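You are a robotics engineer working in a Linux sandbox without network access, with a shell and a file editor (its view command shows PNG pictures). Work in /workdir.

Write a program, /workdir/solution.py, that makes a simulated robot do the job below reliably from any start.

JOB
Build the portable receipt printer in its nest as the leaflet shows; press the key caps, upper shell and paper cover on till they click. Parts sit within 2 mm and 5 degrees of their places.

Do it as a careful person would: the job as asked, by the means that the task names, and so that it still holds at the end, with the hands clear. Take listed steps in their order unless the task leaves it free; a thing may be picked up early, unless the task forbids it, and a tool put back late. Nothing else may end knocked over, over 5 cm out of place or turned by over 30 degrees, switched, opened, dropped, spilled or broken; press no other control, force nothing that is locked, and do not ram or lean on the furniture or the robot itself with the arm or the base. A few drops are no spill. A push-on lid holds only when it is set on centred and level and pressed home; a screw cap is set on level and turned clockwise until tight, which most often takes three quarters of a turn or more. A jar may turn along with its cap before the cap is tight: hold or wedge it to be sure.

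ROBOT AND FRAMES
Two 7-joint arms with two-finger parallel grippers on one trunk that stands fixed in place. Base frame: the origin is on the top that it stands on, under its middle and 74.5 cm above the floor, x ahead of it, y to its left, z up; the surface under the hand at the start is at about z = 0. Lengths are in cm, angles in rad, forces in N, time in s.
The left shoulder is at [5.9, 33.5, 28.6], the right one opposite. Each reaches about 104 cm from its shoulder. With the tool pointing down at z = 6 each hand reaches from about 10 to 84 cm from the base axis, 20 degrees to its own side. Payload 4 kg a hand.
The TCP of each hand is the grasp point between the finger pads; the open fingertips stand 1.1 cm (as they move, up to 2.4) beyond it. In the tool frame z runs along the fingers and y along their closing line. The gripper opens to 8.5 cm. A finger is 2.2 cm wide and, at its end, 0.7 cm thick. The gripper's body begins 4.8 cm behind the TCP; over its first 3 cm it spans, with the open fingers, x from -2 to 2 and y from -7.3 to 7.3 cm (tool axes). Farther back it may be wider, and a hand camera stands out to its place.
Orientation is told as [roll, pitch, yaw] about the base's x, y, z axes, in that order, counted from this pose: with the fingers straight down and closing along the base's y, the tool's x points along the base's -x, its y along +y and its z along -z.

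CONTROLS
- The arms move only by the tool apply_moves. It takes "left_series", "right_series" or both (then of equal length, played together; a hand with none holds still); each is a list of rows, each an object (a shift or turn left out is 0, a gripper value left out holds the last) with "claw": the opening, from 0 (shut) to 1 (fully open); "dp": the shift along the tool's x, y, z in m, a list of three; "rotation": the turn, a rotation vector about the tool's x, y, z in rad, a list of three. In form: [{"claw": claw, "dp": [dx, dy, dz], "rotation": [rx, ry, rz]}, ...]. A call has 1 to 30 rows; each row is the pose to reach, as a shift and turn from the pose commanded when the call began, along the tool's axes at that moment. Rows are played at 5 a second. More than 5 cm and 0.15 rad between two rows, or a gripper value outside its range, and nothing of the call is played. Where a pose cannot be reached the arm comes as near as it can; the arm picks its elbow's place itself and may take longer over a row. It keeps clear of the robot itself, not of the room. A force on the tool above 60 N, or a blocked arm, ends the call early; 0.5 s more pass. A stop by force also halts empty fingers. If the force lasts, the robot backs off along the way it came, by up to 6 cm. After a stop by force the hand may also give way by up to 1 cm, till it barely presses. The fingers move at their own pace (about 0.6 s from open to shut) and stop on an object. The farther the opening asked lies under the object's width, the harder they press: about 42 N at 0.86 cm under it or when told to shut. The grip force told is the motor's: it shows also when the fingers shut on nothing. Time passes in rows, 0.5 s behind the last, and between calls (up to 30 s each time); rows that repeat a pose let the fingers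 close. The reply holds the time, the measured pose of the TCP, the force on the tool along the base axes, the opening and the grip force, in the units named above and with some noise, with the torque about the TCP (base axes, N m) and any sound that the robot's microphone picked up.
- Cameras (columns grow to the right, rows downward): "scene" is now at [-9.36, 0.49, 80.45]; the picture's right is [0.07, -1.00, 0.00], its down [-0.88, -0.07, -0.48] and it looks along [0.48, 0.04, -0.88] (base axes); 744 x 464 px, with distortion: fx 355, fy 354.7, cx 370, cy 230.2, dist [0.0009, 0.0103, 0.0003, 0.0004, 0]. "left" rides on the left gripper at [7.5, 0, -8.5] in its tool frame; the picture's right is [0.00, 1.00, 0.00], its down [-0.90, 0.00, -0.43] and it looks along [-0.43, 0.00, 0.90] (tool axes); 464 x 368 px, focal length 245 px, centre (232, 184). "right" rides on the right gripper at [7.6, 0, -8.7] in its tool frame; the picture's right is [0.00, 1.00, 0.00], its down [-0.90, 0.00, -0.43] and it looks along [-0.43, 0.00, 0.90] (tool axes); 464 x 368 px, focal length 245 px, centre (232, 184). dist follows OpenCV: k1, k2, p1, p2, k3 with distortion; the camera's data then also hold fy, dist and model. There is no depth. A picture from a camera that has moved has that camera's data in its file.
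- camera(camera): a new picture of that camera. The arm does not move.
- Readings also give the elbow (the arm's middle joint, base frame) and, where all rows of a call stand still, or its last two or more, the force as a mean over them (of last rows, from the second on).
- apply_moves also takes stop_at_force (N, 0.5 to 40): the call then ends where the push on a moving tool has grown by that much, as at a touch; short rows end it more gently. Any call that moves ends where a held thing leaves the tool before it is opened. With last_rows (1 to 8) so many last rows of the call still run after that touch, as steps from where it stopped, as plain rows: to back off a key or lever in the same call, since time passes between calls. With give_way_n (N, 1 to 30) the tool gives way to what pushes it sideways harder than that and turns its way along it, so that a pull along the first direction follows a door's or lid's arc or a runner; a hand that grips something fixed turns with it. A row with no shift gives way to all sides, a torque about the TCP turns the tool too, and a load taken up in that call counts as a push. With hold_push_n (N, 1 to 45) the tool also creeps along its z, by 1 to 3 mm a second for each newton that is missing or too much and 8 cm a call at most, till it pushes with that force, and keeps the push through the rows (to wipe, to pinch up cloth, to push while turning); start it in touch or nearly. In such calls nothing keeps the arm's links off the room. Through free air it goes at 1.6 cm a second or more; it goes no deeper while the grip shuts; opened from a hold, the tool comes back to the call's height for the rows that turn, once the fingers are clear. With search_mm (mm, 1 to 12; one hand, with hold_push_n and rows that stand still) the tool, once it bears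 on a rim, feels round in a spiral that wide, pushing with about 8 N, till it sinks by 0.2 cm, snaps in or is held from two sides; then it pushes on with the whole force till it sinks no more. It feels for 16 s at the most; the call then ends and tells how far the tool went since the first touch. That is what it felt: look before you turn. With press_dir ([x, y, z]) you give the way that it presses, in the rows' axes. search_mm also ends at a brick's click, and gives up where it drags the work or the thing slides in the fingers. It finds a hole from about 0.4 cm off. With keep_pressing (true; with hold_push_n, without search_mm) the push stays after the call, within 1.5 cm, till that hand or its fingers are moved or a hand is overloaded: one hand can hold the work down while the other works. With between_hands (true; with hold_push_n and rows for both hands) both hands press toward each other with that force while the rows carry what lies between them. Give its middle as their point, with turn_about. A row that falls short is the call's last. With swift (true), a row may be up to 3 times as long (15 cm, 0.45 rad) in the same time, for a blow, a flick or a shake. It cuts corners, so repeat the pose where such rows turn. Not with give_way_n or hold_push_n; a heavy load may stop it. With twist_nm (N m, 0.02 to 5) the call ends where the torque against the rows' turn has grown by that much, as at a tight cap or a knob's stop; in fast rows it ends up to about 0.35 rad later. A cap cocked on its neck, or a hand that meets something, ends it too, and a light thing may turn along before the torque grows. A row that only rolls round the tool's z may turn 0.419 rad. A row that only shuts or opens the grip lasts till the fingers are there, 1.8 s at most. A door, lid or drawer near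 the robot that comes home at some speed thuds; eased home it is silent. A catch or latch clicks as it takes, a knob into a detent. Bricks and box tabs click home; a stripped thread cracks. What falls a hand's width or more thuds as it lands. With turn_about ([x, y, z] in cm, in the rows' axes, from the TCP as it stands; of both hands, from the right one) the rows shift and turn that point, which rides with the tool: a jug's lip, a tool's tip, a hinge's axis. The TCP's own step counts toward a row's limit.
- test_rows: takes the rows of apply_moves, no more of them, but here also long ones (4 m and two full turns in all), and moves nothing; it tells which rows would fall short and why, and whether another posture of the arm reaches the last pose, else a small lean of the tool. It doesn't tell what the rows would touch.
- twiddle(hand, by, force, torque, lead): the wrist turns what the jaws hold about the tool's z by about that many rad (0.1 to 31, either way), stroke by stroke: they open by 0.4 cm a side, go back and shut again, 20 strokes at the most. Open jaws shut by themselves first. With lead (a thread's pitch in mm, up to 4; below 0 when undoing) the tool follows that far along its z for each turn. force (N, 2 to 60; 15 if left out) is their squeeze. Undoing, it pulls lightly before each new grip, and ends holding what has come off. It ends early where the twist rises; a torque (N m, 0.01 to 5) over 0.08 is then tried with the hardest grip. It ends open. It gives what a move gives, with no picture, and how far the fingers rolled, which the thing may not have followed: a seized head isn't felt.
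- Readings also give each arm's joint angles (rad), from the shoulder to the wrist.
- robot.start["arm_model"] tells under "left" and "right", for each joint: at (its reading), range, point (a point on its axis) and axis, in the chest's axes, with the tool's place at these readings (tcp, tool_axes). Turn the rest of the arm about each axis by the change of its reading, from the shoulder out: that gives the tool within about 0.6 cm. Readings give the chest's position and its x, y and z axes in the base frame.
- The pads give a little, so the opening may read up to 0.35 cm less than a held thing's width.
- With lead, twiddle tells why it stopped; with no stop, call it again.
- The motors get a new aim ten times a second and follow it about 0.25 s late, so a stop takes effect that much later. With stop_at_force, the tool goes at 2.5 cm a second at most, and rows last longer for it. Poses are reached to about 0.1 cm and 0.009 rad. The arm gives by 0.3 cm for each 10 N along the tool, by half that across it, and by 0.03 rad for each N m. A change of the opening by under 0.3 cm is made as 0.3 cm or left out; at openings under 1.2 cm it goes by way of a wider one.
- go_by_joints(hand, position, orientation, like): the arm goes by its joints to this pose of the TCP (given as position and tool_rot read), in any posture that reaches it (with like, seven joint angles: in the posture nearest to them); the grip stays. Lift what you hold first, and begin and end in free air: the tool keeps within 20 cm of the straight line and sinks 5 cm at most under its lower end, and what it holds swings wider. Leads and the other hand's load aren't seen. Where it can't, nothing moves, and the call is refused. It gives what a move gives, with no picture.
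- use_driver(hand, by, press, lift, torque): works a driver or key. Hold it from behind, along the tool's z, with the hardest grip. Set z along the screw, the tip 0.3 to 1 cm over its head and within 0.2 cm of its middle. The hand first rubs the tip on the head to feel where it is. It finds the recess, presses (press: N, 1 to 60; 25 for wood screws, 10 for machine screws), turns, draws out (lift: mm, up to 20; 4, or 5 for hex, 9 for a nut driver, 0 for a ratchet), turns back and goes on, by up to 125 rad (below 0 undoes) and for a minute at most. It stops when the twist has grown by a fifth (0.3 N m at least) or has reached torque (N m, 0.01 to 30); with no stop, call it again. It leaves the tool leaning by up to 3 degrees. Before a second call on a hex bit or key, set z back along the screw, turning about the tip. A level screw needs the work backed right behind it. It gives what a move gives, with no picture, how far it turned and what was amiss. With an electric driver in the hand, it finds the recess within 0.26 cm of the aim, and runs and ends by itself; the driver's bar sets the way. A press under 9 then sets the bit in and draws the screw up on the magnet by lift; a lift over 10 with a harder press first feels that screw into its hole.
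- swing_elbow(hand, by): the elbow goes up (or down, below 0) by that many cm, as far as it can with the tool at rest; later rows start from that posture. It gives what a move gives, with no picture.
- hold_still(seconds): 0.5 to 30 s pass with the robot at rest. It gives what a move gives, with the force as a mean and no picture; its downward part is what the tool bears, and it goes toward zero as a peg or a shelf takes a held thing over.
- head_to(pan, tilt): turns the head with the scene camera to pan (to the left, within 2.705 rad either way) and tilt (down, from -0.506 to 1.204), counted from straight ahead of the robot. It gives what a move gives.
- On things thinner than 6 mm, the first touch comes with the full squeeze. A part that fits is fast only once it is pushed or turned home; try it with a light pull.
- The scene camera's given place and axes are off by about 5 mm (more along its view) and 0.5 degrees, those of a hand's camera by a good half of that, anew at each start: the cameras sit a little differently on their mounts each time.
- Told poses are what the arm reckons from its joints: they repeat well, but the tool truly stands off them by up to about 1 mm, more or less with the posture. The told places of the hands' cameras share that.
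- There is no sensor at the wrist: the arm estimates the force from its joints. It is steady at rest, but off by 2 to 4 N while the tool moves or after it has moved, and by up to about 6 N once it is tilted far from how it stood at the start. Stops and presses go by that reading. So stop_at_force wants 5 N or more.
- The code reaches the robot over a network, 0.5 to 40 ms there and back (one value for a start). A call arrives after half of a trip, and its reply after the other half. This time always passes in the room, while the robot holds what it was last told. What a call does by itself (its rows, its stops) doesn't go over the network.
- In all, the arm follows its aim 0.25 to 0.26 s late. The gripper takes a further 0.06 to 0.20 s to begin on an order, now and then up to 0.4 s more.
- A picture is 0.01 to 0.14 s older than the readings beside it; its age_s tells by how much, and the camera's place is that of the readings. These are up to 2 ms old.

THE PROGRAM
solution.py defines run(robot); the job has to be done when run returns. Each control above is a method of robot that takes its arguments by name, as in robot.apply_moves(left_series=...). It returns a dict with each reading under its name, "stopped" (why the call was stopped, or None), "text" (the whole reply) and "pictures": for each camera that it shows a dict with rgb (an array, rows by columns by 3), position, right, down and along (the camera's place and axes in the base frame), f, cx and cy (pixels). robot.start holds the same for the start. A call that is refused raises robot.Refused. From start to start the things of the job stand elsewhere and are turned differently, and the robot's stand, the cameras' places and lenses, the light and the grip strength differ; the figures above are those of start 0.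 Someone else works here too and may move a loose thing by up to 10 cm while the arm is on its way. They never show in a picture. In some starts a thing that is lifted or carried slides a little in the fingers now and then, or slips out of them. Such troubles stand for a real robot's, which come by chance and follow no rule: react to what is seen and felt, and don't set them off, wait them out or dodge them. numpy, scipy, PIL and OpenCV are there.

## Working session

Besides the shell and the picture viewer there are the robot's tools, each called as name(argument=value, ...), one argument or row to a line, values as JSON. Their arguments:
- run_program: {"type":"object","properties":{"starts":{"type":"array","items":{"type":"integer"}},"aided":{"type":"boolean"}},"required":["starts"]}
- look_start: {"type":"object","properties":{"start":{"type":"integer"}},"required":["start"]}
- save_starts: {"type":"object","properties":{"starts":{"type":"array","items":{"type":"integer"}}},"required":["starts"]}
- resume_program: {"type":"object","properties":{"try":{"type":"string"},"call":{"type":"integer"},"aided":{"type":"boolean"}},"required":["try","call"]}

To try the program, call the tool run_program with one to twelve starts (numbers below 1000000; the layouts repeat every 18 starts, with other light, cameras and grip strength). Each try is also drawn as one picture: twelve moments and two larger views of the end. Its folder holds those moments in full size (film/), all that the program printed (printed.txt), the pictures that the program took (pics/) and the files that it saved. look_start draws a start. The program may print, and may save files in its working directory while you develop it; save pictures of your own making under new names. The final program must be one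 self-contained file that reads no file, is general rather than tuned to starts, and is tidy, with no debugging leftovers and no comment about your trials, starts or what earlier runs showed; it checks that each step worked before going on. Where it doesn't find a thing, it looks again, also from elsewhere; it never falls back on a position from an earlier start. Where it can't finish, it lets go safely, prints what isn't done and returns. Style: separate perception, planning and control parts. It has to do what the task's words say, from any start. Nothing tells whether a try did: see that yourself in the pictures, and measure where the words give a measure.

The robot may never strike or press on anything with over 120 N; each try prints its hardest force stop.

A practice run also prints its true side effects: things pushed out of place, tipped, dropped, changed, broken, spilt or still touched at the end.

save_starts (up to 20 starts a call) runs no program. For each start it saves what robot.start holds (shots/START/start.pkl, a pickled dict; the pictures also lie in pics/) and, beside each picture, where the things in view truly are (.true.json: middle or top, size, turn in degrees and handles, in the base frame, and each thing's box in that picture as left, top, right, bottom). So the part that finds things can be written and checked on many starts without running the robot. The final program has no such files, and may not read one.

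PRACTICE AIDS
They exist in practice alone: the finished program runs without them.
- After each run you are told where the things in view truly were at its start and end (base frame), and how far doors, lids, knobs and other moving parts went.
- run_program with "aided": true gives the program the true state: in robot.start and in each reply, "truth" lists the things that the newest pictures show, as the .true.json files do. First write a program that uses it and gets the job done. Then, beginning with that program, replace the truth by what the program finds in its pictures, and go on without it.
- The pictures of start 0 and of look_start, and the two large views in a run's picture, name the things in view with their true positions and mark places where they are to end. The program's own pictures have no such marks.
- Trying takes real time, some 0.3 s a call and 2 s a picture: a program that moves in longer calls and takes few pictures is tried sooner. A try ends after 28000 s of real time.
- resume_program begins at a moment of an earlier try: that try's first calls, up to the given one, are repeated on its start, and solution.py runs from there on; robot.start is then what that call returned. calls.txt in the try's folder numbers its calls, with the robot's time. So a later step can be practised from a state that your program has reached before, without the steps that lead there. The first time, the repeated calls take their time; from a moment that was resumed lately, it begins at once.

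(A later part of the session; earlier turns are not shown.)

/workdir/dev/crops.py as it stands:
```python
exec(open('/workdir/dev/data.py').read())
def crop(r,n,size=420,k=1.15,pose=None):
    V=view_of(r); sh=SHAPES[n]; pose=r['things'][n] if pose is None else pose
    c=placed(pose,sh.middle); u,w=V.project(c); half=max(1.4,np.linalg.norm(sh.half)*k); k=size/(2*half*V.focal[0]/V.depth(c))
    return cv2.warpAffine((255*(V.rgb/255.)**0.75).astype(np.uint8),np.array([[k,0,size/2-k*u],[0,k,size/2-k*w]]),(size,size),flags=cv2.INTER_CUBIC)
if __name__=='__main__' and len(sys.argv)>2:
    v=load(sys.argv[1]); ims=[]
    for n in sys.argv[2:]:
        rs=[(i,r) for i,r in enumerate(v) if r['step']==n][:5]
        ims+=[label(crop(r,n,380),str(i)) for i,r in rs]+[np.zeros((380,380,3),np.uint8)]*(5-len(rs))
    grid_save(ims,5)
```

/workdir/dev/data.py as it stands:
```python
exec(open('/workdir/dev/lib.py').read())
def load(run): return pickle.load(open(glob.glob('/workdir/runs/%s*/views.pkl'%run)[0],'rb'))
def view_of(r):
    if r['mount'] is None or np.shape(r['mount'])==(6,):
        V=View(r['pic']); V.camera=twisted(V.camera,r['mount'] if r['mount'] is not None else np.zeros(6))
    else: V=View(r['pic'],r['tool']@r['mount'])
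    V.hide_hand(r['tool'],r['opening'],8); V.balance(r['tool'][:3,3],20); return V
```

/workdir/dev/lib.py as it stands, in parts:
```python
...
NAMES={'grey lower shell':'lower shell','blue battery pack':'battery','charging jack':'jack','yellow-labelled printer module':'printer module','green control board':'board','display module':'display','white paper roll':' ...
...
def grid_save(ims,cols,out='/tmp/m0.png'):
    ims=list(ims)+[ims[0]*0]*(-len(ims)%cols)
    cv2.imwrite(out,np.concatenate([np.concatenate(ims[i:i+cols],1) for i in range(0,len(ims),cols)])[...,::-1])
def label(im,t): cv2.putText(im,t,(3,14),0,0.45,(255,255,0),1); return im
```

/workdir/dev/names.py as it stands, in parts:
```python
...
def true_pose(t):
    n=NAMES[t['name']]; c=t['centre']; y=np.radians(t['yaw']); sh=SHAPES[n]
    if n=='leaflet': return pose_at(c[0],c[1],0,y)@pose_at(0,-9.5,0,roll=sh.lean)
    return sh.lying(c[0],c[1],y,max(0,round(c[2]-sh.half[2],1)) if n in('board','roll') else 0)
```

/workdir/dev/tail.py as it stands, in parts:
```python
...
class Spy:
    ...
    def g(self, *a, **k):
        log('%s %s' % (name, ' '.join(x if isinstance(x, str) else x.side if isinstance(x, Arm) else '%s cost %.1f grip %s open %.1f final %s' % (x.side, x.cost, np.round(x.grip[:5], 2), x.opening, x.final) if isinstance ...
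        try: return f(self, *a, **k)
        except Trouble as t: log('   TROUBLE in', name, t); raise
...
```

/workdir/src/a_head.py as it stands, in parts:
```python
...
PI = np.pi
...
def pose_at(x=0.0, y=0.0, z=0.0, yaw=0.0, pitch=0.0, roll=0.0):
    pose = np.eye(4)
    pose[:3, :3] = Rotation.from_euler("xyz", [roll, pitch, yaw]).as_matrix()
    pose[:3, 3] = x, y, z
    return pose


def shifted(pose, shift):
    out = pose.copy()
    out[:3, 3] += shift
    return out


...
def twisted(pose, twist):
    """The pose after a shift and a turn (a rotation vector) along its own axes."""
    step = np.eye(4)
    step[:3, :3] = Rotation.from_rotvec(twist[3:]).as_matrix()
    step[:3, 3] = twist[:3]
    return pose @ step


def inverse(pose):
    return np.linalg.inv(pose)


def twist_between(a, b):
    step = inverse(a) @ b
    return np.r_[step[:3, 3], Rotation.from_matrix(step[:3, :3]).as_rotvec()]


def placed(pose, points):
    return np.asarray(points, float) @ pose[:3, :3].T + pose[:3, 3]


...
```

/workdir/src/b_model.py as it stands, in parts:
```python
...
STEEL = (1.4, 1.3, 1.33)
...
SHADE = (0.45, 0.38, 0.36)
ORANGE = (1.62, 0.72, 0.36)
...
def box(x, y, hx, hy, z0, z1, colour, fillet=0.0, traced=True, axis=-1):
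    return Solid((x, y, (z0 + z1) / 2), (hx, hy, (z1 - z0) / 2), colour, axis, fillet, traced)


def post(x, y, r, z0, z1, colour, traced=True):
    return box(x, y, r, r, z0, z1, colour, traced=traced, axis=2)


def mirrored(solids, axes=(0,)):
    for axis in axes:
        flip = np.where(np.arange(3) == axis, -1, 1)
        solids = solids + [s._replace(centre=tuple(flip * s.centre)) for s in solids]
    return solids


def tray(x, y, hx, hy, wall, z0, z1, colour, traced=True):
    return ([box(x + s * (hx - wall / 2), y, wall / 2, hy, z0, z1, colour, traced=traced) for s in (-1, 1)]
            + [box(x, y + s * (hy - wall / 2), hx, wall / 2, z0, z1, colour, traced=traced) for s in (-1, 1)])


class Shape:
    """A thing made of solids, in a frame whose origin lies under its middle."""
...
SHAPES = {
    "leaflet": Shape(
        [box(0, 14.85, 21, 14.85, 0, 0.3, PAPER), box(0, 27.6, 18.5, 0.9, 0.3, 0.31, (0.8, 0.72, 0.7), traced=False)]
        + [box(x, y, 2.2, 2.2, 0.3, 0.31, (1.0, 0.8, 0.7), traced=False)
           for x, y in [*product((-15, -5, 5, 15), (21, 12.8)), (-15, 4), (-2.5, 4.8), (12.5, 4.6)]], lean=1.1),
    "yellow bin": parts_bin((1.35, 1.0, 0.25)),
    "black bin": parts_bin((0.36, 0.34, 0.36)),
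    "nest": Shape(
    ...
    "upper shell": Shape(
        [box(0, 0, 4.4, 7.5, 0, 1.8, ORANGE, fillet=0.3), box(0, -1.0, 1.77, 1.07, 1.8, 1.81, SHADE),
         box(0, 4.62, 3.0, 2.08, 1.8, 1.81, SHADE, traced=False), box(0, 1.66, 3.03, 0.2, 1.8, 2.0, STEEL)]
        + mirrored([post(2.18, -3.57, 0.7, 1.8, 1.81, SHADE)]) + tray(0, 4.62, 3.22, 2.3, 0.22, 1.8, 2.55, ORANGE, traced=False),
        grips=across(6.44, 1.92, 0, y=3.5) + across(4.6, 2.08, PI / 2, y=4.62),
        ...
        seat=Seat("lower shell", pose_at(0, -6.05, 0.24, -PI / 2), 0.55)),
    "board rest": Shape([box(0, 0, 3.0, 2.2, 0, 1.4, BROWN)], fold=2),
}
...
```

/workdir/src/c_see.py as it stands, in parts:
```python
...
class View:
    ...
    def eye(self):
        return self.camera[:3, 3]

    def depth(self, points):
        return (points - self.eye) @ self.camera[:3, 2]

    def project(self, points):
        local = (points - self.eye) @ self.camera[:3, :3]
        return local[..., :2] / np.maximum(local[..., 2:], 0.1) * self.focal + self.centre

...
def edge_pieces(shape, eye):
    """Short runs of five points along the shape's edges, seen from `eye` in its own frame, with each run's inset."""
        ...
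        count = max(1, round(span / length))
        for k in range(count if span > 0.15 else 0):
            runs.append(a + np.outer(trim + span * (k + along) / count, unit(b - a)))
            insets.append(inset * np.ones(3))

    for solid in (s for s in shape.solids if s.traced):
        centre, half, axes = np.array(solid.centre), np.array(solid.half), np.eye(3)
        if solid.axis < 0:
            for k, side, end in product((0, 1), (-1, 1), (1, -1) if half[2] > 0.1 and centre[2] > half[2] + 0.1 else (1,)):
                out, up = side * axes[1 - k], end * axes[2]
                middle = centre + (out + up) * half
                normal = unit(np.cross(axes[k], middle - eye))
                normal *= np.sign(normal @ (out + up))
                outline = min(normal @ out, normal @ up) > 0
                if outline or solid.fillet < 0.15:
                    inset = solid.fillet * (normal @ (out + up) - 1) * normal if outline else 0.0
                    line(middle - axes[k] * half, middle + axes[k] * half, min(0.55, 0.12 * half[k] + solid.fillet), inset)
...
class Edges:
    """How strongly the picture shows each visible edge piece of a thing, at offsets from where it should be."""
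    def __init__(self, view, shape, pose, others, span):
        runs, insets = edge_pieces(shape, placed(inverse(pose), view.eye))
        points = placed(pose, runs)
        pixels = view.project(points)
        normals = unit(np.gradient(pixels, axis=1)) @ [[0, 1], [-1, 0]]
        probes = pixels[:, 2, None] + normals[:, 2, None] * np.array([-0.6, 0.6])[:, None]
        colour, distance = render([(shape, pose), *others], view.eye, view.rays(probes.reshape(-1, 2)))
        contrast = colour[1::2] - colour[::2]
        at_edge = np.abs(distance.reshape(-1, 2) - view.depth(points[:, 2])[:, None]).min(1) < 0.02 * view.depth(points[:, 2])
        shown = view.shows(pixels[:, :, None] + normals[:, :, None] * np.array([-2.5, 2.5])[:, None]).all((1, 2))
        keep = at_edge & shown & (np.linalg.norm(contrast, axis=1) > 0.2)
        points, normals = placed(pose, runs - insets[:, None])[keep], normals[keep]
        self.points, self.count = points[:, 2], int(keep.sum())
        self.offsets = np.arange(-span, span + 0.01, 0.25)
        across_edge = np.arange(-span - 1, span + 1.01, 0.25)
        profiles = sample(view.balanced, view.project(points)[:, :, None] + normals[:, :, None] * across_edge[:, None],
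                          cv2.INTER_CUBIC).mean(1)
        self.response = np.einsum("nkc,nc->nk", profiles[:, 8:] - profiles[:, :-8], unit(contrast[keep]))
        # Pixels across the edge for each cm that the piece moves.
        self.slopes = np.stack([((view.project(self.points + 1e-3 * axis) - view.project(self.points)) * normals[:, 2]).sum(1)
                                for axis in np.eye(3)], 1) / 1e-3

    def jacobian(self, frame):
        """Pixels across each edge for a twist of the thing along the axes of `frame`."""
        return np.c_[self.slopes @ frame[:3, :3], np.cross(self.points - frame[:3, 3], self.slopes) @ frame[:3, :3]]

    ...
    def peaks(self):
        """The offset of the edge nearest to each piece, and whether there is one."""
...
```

View /tmp/m0.png

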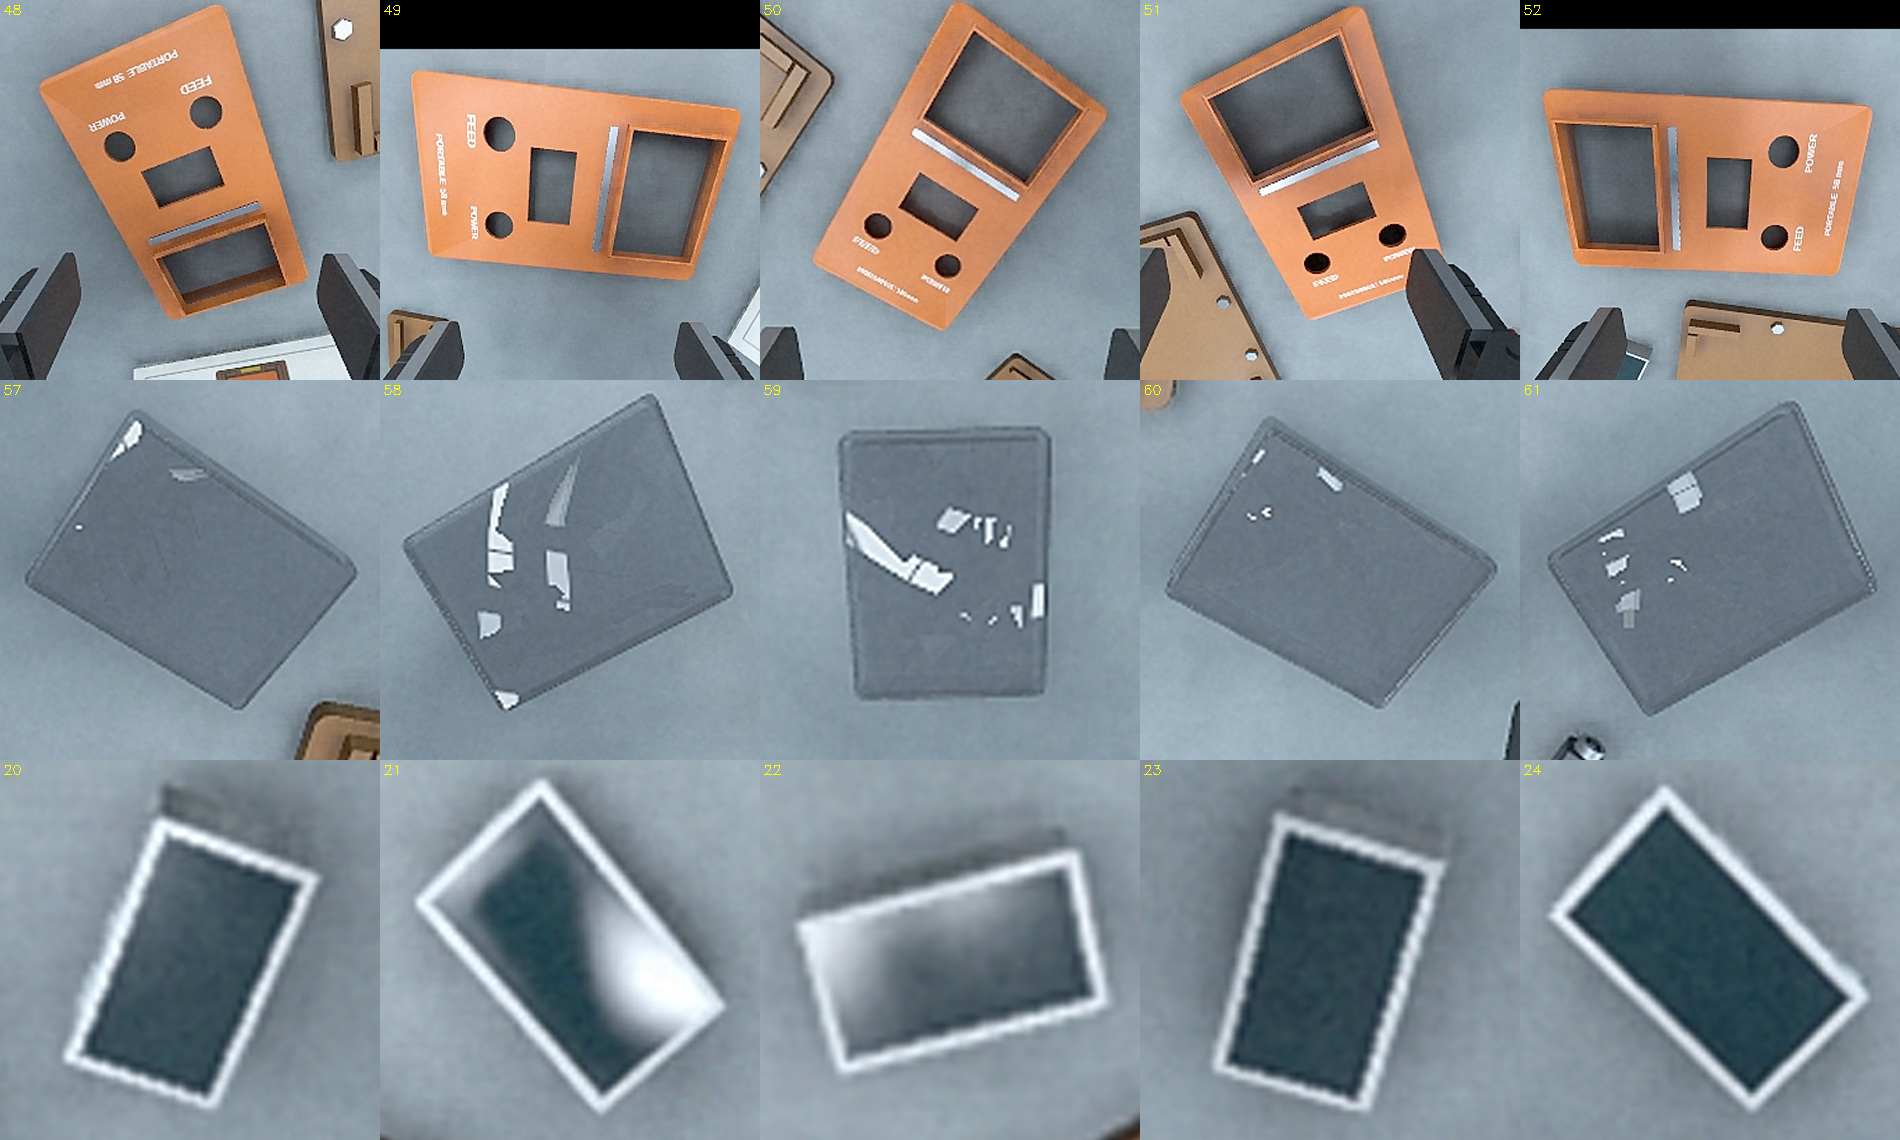

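```bash
cd /workdir && python3 - <<'E'
s=open('src/c_see.py').read()
s=s.replace("""(1, -1) if half[2] > 0.1 and centre[2] > half[2] + 0.1 else (1,)):""","""(1, -1) if half[2] > 0.1 else (1,)):""")
s=s.replace("""        at_edge = np.abs(distance.reshape(-1, 2) - view.depth(points[:, 2])[:, None]).min(1) < 0.02 * view.depth(points[:, 2])
""","""        at_edge = distance.reshape(-1, 2).min(1) > 0.975 * view.depth(points[:, 2])
""")
open('src/c_see.py','w').write(s)
s=open('src/b_model.py').read()
s=s.replace("""        [box(0, 0, 4.4, 7.5, 0, 1.8, ORANGE, fillet=0.3), box(0, -1.0, 1.77, 1.07, 1.8, 1.81, SHADE),
         box(0, 4.62, 3.0, 2.08, 1.8, 1.81, SHADE, traced=False), box(0, 1.66, 3.03, 0.2, 1.8, 2.0, STEEL)]
        + mirrored([post(2.18, -3.57, 0.7, 1.8, 1.81, SHADE)]) + tray(0, 4.62, 3.22, 2.3, 0.22, 1.8, 2.55, ORANGE, traced=False),""",
"""        [box(0, 0, 4.4, 7.5, 0, 2.15, ORANGE, fillet=0.1), box(0, -1.0, 1.77, 1.07, 2.15, 2.16, SHADE),
         box(0, 4.62, 3.0, 2.08, 2.15, 2.16, SHADE, traced=False), box(0, 1.66, 3.03, 0.2, 2.15, 2.3, STEEL)]
        + mirrored([post(2.18, -3.57, 0.7, 2.15, 2.16, SHADE)]) + tray(0, 4.62, 3.22, 2.3, 0.22, 2.15, 2.6, ORANGE),""")
open('src/b_model.py','w').write(s)
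E
cat > dev/bundle.py <<'E'
exec(open('/workdir/dev/data.py').read())
import scipy.sparse as sp, scipy.sparse.linalg as spl, types
RUNS={'013_start19':(31.8,11),'013_start21':(26.8,-4),'013_start24':(31.8,1),'013_start27':(31.8,11)}
FREE=[n for n in SHAPES if n not in('leaflet','yellow bin','black bin')]
index={}; sig=[]; val=[]
def block(key,s):
    if key not in index: index[key]=len(sig); sig.extend(s); val.extend([0.]*len(s))
    return index[key]
def get(key,n): i=index[key]; return np.array(val[i:i+n])
BASE={n:SHAPES[n].solids for n in FREE}
def gkey(n,s): return (n,)+tuple(np.round(np.r_[np.abs(s.centre),s.half],3))
for n in FREE:
    for s in BASE[n]:
        thin=s.half[2]<0.02; low=abs(s.centre[2]-s.half[2])<0.01
        # cx cy hx hy z0 z1 fillet
        block(gkey(n,s),[0.15 if abs(s.centre[0])>1e-6 else 1e-4,0.15 if abs(s.centre[1])>1e-6 else 1e-4,0.15,0.15,1e-4 if low or thin else 0.15,0.15,0.1 if s.fillet else 1e-4])
def sgn(s): return np.where(np.array(s.centre[:2])<0,-1,1)
def rebuilt(n):
    out=[]
    for s in BASE[n]:
        d=get(gkey(n,s),7); c=np.array(s.centre); h=np.array(s.half); thin=h[2]<0.02
        z0=c[2]-h[2]+(d[5] if thin else d[4]); z1=c[2]+h[2]+d[5]
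        hx,hy=h[0]+d[2],h[1]+(d[2] if s.axis==2 else d[3])
        out.append(s._replace(centre=(c[0]+sgn(s)[0]*d[0],c[1]+sgn(s)[1]*d[1],(z0+z1)/2),half=(max(hx,.02),max(hy,.02),max((z1-z0)/2,.004)),fillet=max(0.001,s.fillet+d[6]) if s.fillet else 0))
    o=SHAPES[n]; return Shape(out,o.fold,o.grips,o.seat,o.rests,o.lean,o.clear)
DATA=[]
for run,nest in RUNS.items():
    for i,r in enumerate(load(run)):
        things={'nest':pose_at(*nest,0,-PI/2)}
        for t in r['truth']:
            n=NAMES[t['name']]
            if n in FREE: things[n]=true_pose(t)
        if 'board' in things: things['board rest']=things['board'].copy(); things['board rest'][2,3]=0
        DATA.append((run,i,r,things))
M0={}
for run,i,r,_ in DATA: M0[run,r['side']]=r['mount']
NOM=np.eye(4); NOM[:3,:3]=Rotation.from_matrix(np.array([[0,1,0],[-0.9026,0,-0.4305],[-0.4305,0,0.9026]]).T).as_matrix()
def nominal(side): return shifted(NOM,[7.55,0,-8.6])
for (run,side),m in M0.items():
    k=block(('mount',run,side),[0.3]*3+[0.007]*3); val[k:k+6]=twist_between(nominal(side),m).tolist()
def view_for(run,i,r):
    block(('view',run,i),[0.03]*3+[0.0012]*3)
    V=view_of(r); V.camera=twisted(r['tool']@twisted(nominal(r['side']),get(('mount',run,r['side']),6)),get(('view',run,i),6)); return V
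def pose_for(run,n,p):
    key=('pose',run,n,tuple(np.round(p[:2,3],1))); block(key,[0.1,0.1,1e-4,1e-5,1e-5,0.01] if n=='nest' else [0.03,0.03,1e-4,1e-5,1e-5,0.005 if SHAPES[n].fold else 1e-5])
    return key,twisted(p,get(key,6))
def iterate(span,scale):
    cur={n:rebuilt(n) for n in FREE}; R=[];C=[];X=[];B=[];row=0; tags=[]
    for run,i,r,things in DATA:
        V=view_for(run,i,r); ps={n:pose_for(run,n,p) for n,p in things.items()}
        for n,(key,p) in ps.items():
            sh=cur[n]; c=placed(p,sh.middle); px=V.project(c)
            if V.depth(c)>27 or not(20<px[0]<444 and 20<px[1]<348): continue
            e=Edges(V,sh,p,[(cur[m],q) for m,(_,q) in ps.items() if m!=n and np.linalg.norm(q[:2,3]-p[:2,3])<14],span)
            if e.count<4: continue
            off,found=e.peaks(); eye=placed(inverse(p),V.eye); P=[];S=[];I=[]
            for k,s in enumerate(sh.solids):
                if not s.traced: continue
                a,b=edge_pieces(types.SimpleNamespace(solids=[s],radius=sh.radius),eye)
                if len(a): P.append(a[:,2]-b); I.append(b); S+=[k]*len(a)
            P=np.concatenate(P); I=np.concatenate(I); loc=placed(inverse(p),e.points); j=np.linalg.norm(loc[:,None]-P,axis=2).argmin(1)
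            Jp=e.jacobian(p); Jc=-e.jacobian(V.camera); sl=e.slopes@p[:3,:3]
            for a in np.flatnonzero(found):
                s=sh.solids[S[j[a]]]; s0=BASE[n][S[j[a]]]; u=(loc[a]+I[j[a]]-s.centre)/s.half; g=sl[a]; thin=s0.half[2]<0.02
                d=[g[0]*sgn(s0)[0],g[1]*sgn(s0)[1],g[0]*u[0]+(g[1]*u[1] if s.axis==2 else 0),0 if s.axis==2 else g[1]*u[1],0 if thin else g[2]*(1-u[2])/2,g[2]*(1 if thin else (1+u[2])/2),-(g@I[j[a]])/s.fillet if s.fillet else 0]
                for k0,vals in ((index[key],Jp[a]),(index['mount',run,r['side']],Jc[a]),(index['view',run,i],Jc[a]),(index[gkey(n,s0)],d)):
                    R+=[row]*len(vals); C+=range(k0,k0+len(vals)); X+=list(vals)
                B.append(off[a]); row+=1; tags.append((n,gkey(n,s0),u[2]<-0.9))
    J=sp.csr_matrix((X,(R,C)),shape=(row,len(sig))); B=np.array(B); s=np.array(sig); v=np.array(val); step=np.zeros(len(s))
    for sc in (2*scale,1.4*scale,scale,scale):
        w=1/(1+((B-J@step)/sc)**2)**2/0.7**2
        step=spl.spsolve((J.T@sp.diags(w)@J+sp.diags(s**-2.)).tocsc(),J.T@(w*B)-v/s**2)
    val[:]=(v+step).tolist(); res=B-J@step
    print('rows',row,'med',np.median(np.abs(B)).round(3),'->',np.median(np.abs(res)).round(3),flush=True)
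    return tags,res
if __name__=='__main__':
    for span,scale in ((4,1.2),(3,0.8),(2,0.6),(2,0.5)): tags,res=iterate(span,scale)
    for n in FREE:
        sh=rebuilt(n); seen=set(); print(n)
        for s0,s in zip(BASE[n],sh.solids):
            k=gkey(n,s0)
            if k in seen or not s.traced: continue
            seen.add(k); m=np.array([t[1]==k for t in tags]); lo=np.array([t[2] for t in tags])
            f=lambda s:'%5.2f %5.2f %4.2f %4.2f %4.2f %4.2f f%.2f'%(*s.centre[:2],*s.half[:2],s.centre[2]-s.half[2],s.centre[2]+s.half[2],s.fillet)
            print('   ',f(s0),'->',f(s),'n%d ok%.2f'%(m.sum(),np.mean(np.abs(res[m])<0.5) if m.any() else 0),'low n%d ok%.2f'%((m&lo).sum(),np.mean(np.abs(res[m&lo])<0.5)) if (m&lo).any() else '')
    for k in index:
        if k[0]=='mount': print(k,get(k,6))
        if k[0]=='pose' and k[2]=='nest': print(k,get(k,6))
    print('view sd',np.std([get(k,6) for k in index if k[0]=='view'],0))
    pickle.dump({(run,i):(view_for(run,i,r).camera,{n:pose_for(run,n,p)[1] for n,p in th.items()}) for run,i,r,th in DATA},open('/workdir/dev/bundle.pkl','wb'))
E
time python3 dev/bundle.py
```

```text
rows 34213 med 0.877 -> 0.207
rows 30159 med 0.202 -> 0.18
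rows 31758 med 0.188 -> 0.171
rows 30701 med 0.175 -> 0.169
nest
     0.00  0.00 6.30 8.90 0.00 0.80 f0.08 ->  0.00  0.00 6.24 8.83 -0.00 0.79 f0.15 n3360 ok0.83 low n545 ok0.97
     0.00 -8.29 1.82 0.41 0.80 0.81 f0.00 -> -0.00 -8.19 1.81 0.41 0.77 0.78 f0.00 n502 ok0.98 
     5.60  2.50 0.40 0.40 0.80 1.10 f0.00 ->  5.50  2.50 0.38 0.38 0.80 1.09 f0.00 n1996 ok0.91 
upper shell
     0.00  0.00 4.40 7.50 0.00 2.15 f0.10 ->  0.00  0.00 4.40 7.50 0.00 1.90 f0.08 n2221 ok0.93 low n680 ok0.85
     0.00 -1.00 1.77 1.07 2.15 2.16 f0.00 -> -0.00 -1.00 1.79 1.08 1.90 1.91 f0.00 n451 ok0.96 
     0.00  1.66 3.03 0.20 2.15 2.30 f0.00 -> -0.00  1.70 3.10 0.21 2.11 2.11 f0.00 n515 ok0.67 
     2.18 -3.57 0.70 0.70 2.15 2.16 f0.00 ->  2.20 -3.60 0.71 0.71 1.92 1.93 f0.00 n1072 ok0.95 
    -3.11  4.62 0.11 2.30 2.15 2.60 f0.00 -> -3.13  4.65 0.11 2.34 1.91 2.53 f0.00 n680 ok0.84 low n217 ok0.87
     0.00  2.43 3.22 0.11 2.15 2.60 f0.00 -> -0.00  2.40 3.25 0.13 1.96 2.52 f0.00 n570 ok0.74 low n204 ok0.84
     0.00  6.81 3.22 0.11 2.15 2.60 f0.00 ->  0.00  6.85 3.19 0.09 1.85 2.53 f0.00 n287 ok0.75 low n95 ok0.63
lower shell
    -4.28  0.00 0.12 7.50 0.00 1.80 f0.00 -> -4.25 -0.00 0.13 7.31 0.00 1.74 f0.00 n1686 ok0.86 low n405 ok0.92
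     0.00 -7.38 4.40 0.12 0.00 1.80 f0.00 ->  0.00 -7.36 4.23 0.12 0.00 1.73 f0.00 n859 ok0.78 low n207 ok0.80
     3.00 -4.66 0.30 0.30 0.24 2.30 f0.00 ->  3.00 -4.65 0.30 0.30 0.27 2.23 f0.00 n391 ok0.85 low n101 ok0.93
     3.00  0.45 0.30 0.30 0.24 2.30 f0.00 ->  3.00  0.45 0.31 0.31 0.25 2.24 f0.00 n385 ok0.87 low n100 ok0.83
     2.55 -4.28 0.95 0.08 0.24 1.00 f0.00 ->  2.56 -4.23 0.94 0.11 0.20 1.00 f0.00 n338 ok0.79 low n148 ok0.87
     2.55 -0.12 0.95 0.08 0.24 1.00 f0.00 ->  2.55 -0.18 0.95 0.11 0.24 0.98 f0.00 n195 ok0.83 low n100 ok0.98
     3.58 -0.75 0.08 0.65 0.24 1.00 f0.00 ->  3.55 -0.75 0.12 0.66 0.23 0.99 f0.00 n189 ok0.76 low n78 ok0.68
     3.58 -3.65 0.08 0.65 0.24 1.00 f0.00 ->  3.56 -3.66 0.11 0.66 0.23 0.98 f0.00 n202 ok0.75 low n85 ok0.68
     2.65  1.12 1.10 0.10 0.24 1.90 f0.00 ->  2.51  1.17 1.11 0.14 0.24 1.86 f0.00 n437 ok0.79 low n197 ok0.93
     0.86 -6.00 0.08 1.26 0.24 0.70 f0.00 ->  0.86 -5.97 0.11 1.27 0.19 0.69 f0.00 n360 ok0.74 low n178 ok0.73
     0.00 -4.80 0.90 0.08 0.24 0.70 f0.00 ->  0.00 -4.79 0.94 0.11 0.22 0.61 f0.00 n234 ok0.84 low n130 ok0.87
board
     0.00  0.00 3.80 3.00 0.00 0.16 f0.00 -> -0.00 -0.00 3.81 3.01 0.00 0.19 f0.00 n987 ok0.77 
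     0.00 -1.60 0.70 0.70 0.16 0.90 f0.00 -> -0.00 -1.60 0.68 0.68 0.23 1.11 f0.00 n839 ok0.83 low n248 ok1.00
     2.20 -1.50 0.70 0.70 0.16 0.17 f0.00 ->  2.21 -1.50 0.72 0.72 0.24 0.25 f0.00 n546 ok0.94 
    -1.87  1.10 0.10 1.26 0.16 0.66 f0.00 -> -1.90  1.10 0.09 1.26 0.35 0.66 f0.00 n772 ok0.80 low n275 ok0.51
     0.00 -0.06 1.97 0.10 0.16 0.66 f0.00 ->  0.00 -0.08 1.97 0.08 0.23 0.66 f0.00 n476 ok0.77 low n121 ok0.20
     0.00  2.26 1.97 0.10 0.16 0.66 f0.00 ->  0.00  2.27 1.99 0.10 0.18 0.67 f0.00 n545 ok0.78 low n159 ok0.62
     2.85  0.86 0.46 0.46 0.16 0.28 f0.00 ->  2.85  0.86 0.46 0.46 0.16 0.27 f0.00 n339 ok0.89 
     2.20 -1.50 0.39 0.39 0.16 0.54 f0.00 ->  2.20 -1.50 0.40 0.40 0.16 0.53 f0.00 n328 ok0.95 
battery
     0.00  0.00 3.35 1.85 0.00 1.90 f0.30 -> -0.00  0.00 3.29 1.79 0.00 1.84 f0.44 n337 ok0.84 low n113 ok0.57
     0.00  0.00 2.10 1.05 1.90 1.91 f0.00 ->  0.00 -0.00 2.02 1.02 1.84 1.85 f0.00 n247 ok1.00 
roll
     0.00  0.00 2.85 1.50 0.00 3.00 f0.00 -> -0.00  0.00 2.85 1.59 -0.00 2.59 f0.00 n257 ok0.65 low n4 ok0.00
printer module
     0.00  2.55 2.83 0.24 2.90 3.16 f0.00 ->  0.00  2.48 2.77 0.26 2.90 3.07 f0.00 n240 ok0.96 
     0.00  2.55 2.00 0.24 3.16 3.17 f0.00 -> -0.00  2.48 1.99 0.26 3.07 3.08 f0.00 n213 ok0.98 
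     2.96  2.01 0.12 0.69 2.90 3.16 f0.00 ->  2.99  1.97 0.14 0.70 2.90 3.03 f0.00 n142 ok0.89 
cradle
     0.00  0.00 2.50 2.00 0.00 0.60 f0.00 -> -0.00 -0.00 2.50 2.00 0.00 0.54 f0.00 n1225 ok0.84 low n334 ok0.92
cover
     0.00  0.00 3.50 2.60 0.00 1.20 f0.10 ->  0.00 -0.00 3.52 2.62 -0.00 1.12 f0.06 n894 ok0.90 low n316 ok0.83
red cap
     0.00  0.00 0.64 0.64 0.00 1.25 f0.00 -> -0.00 -0.00 0.64 0.64 -0.00 1.12 f0.00 n1445 ok0.87 low n421 ok0.96
green cap
     0.00  0.00 0.64 0.64 0.00 1.25 f0.00 ->  0.00  0.00 0.64 0.64 0.00 1.13 f0.00 n1269 ok0.75 low n383 ok0.97
display
     0.00  0.00 1.68 0.98 0.00 1.20 f0.00 -> -0.00 -0.00 1.70 1.01 -0.00 1.20 f0.00 n908 ok0.87 low n213 ok0.77
     0.00  0.00 1.50 0.81 1.20 1.21 f0.00 ->  0.00  0.00 1.52 0.82 1.21 1.22 f0.00 n690 ok0.96 
jack
    -0.15  0.00 0.95 0.62 0.00 1.10 f0.08 -> -0.17  0.00 0.94 0.64 -0.00 1.04 f0.06 n278 ok0.80 low n85 ok0.92
    -0.70  0.00 0.12 0.66 0.00 1.13 f0.00 -> -0.70 -0.00 0.12 0.67 0.00 1.08 f0.00 n184 ok0.86 low n38 ok0.50
     0.18  0.00 0.21 0.11 1.10 1.14 f0.00 ->  0.18  0.00 0.22 0.12 1.07 1.11 f0.00 n159 ok0.97 
board rest
     0.00  0.00 3.00 2.20 0.00 1.40 f0.00 ->  0.00 -0.00 2.98 2.17 -0.00 1.51 f0.00 n451 ok0.60 low n67 ok0.91
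('mount', '013_start19', 'left') [ 0.24   0.057  0.11  -0.003  0.002 -0.   ]
('mount', '013_start19', 'right') [ 0.009  0.081  0.034 -0.004  0.002 -0.003]
('mount', '013_start21', 'left') [ 0.278 -0.035  0.238  0.007  0.002  0.002]
('mount', '013_start24', 'left') [-0.01  -0.089  0.429 -0.006 -0.004 -0.003]
('mount', '013_start24', 'right') [-0.127 -0.047 -0.395 -0.003  0.001 -0.005]
('mount', '013_start27', 'left') [ 0.186  0.043 -0.089 -0.002 -0.004  0.001]
('mount', '013_start27', 'right') [-0.107  0.061  0.025 -0.002  0.002 -0.001]
('pose', '013_start19', 'nest', (np.float64(31.8), np.float64(11.0))) [-0.031 -0.015  0.     0.     0.     0.   ]
('pose', '013_start21', 'nest', (np.float64(26.8), np.float64(-4.0))) [-0.014  0.006 -0.    -0.    -0.    -0.   ]
('pose', '013_start24', 'nest', (np.float64(31.8), np.float64(1.0))) [ 0.012 -0.041 -0.    -0.     0.    -0.001]
('pose', '013_start27', 'nest', (np.float64(31.8), np.float64(11.0))) [-0.001 -0.009 -0.    -0.    -0.    -0.   ]
view sd [0.015 0.014 0.012 0.    0.001 0.   ]
real	1m13.382s
user	1m12.503s
sys	0m0.964s
```

```bash
cd /workdir && python3 - <<'E'
import sys; sys.argv=['x']
exec(open('dev/crops.py').read())
ims=[]
for n,runs in (('printer module',('013_start27',)),('jack',('013_start24',)),('roll',('013_start19',))):
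    v=load(runs[0]); rs=[(i,r) for i,r in enumerate(v) if r['step']==n][:5]
    ims+=[label(crop(r,n,360,1.0),str(i)) for i,r in rs]+[np.zeros((360,360,3),np.uint8)]*(5-len(rs))
grid_save(ims,5)
E
```

```text
(no output)
```

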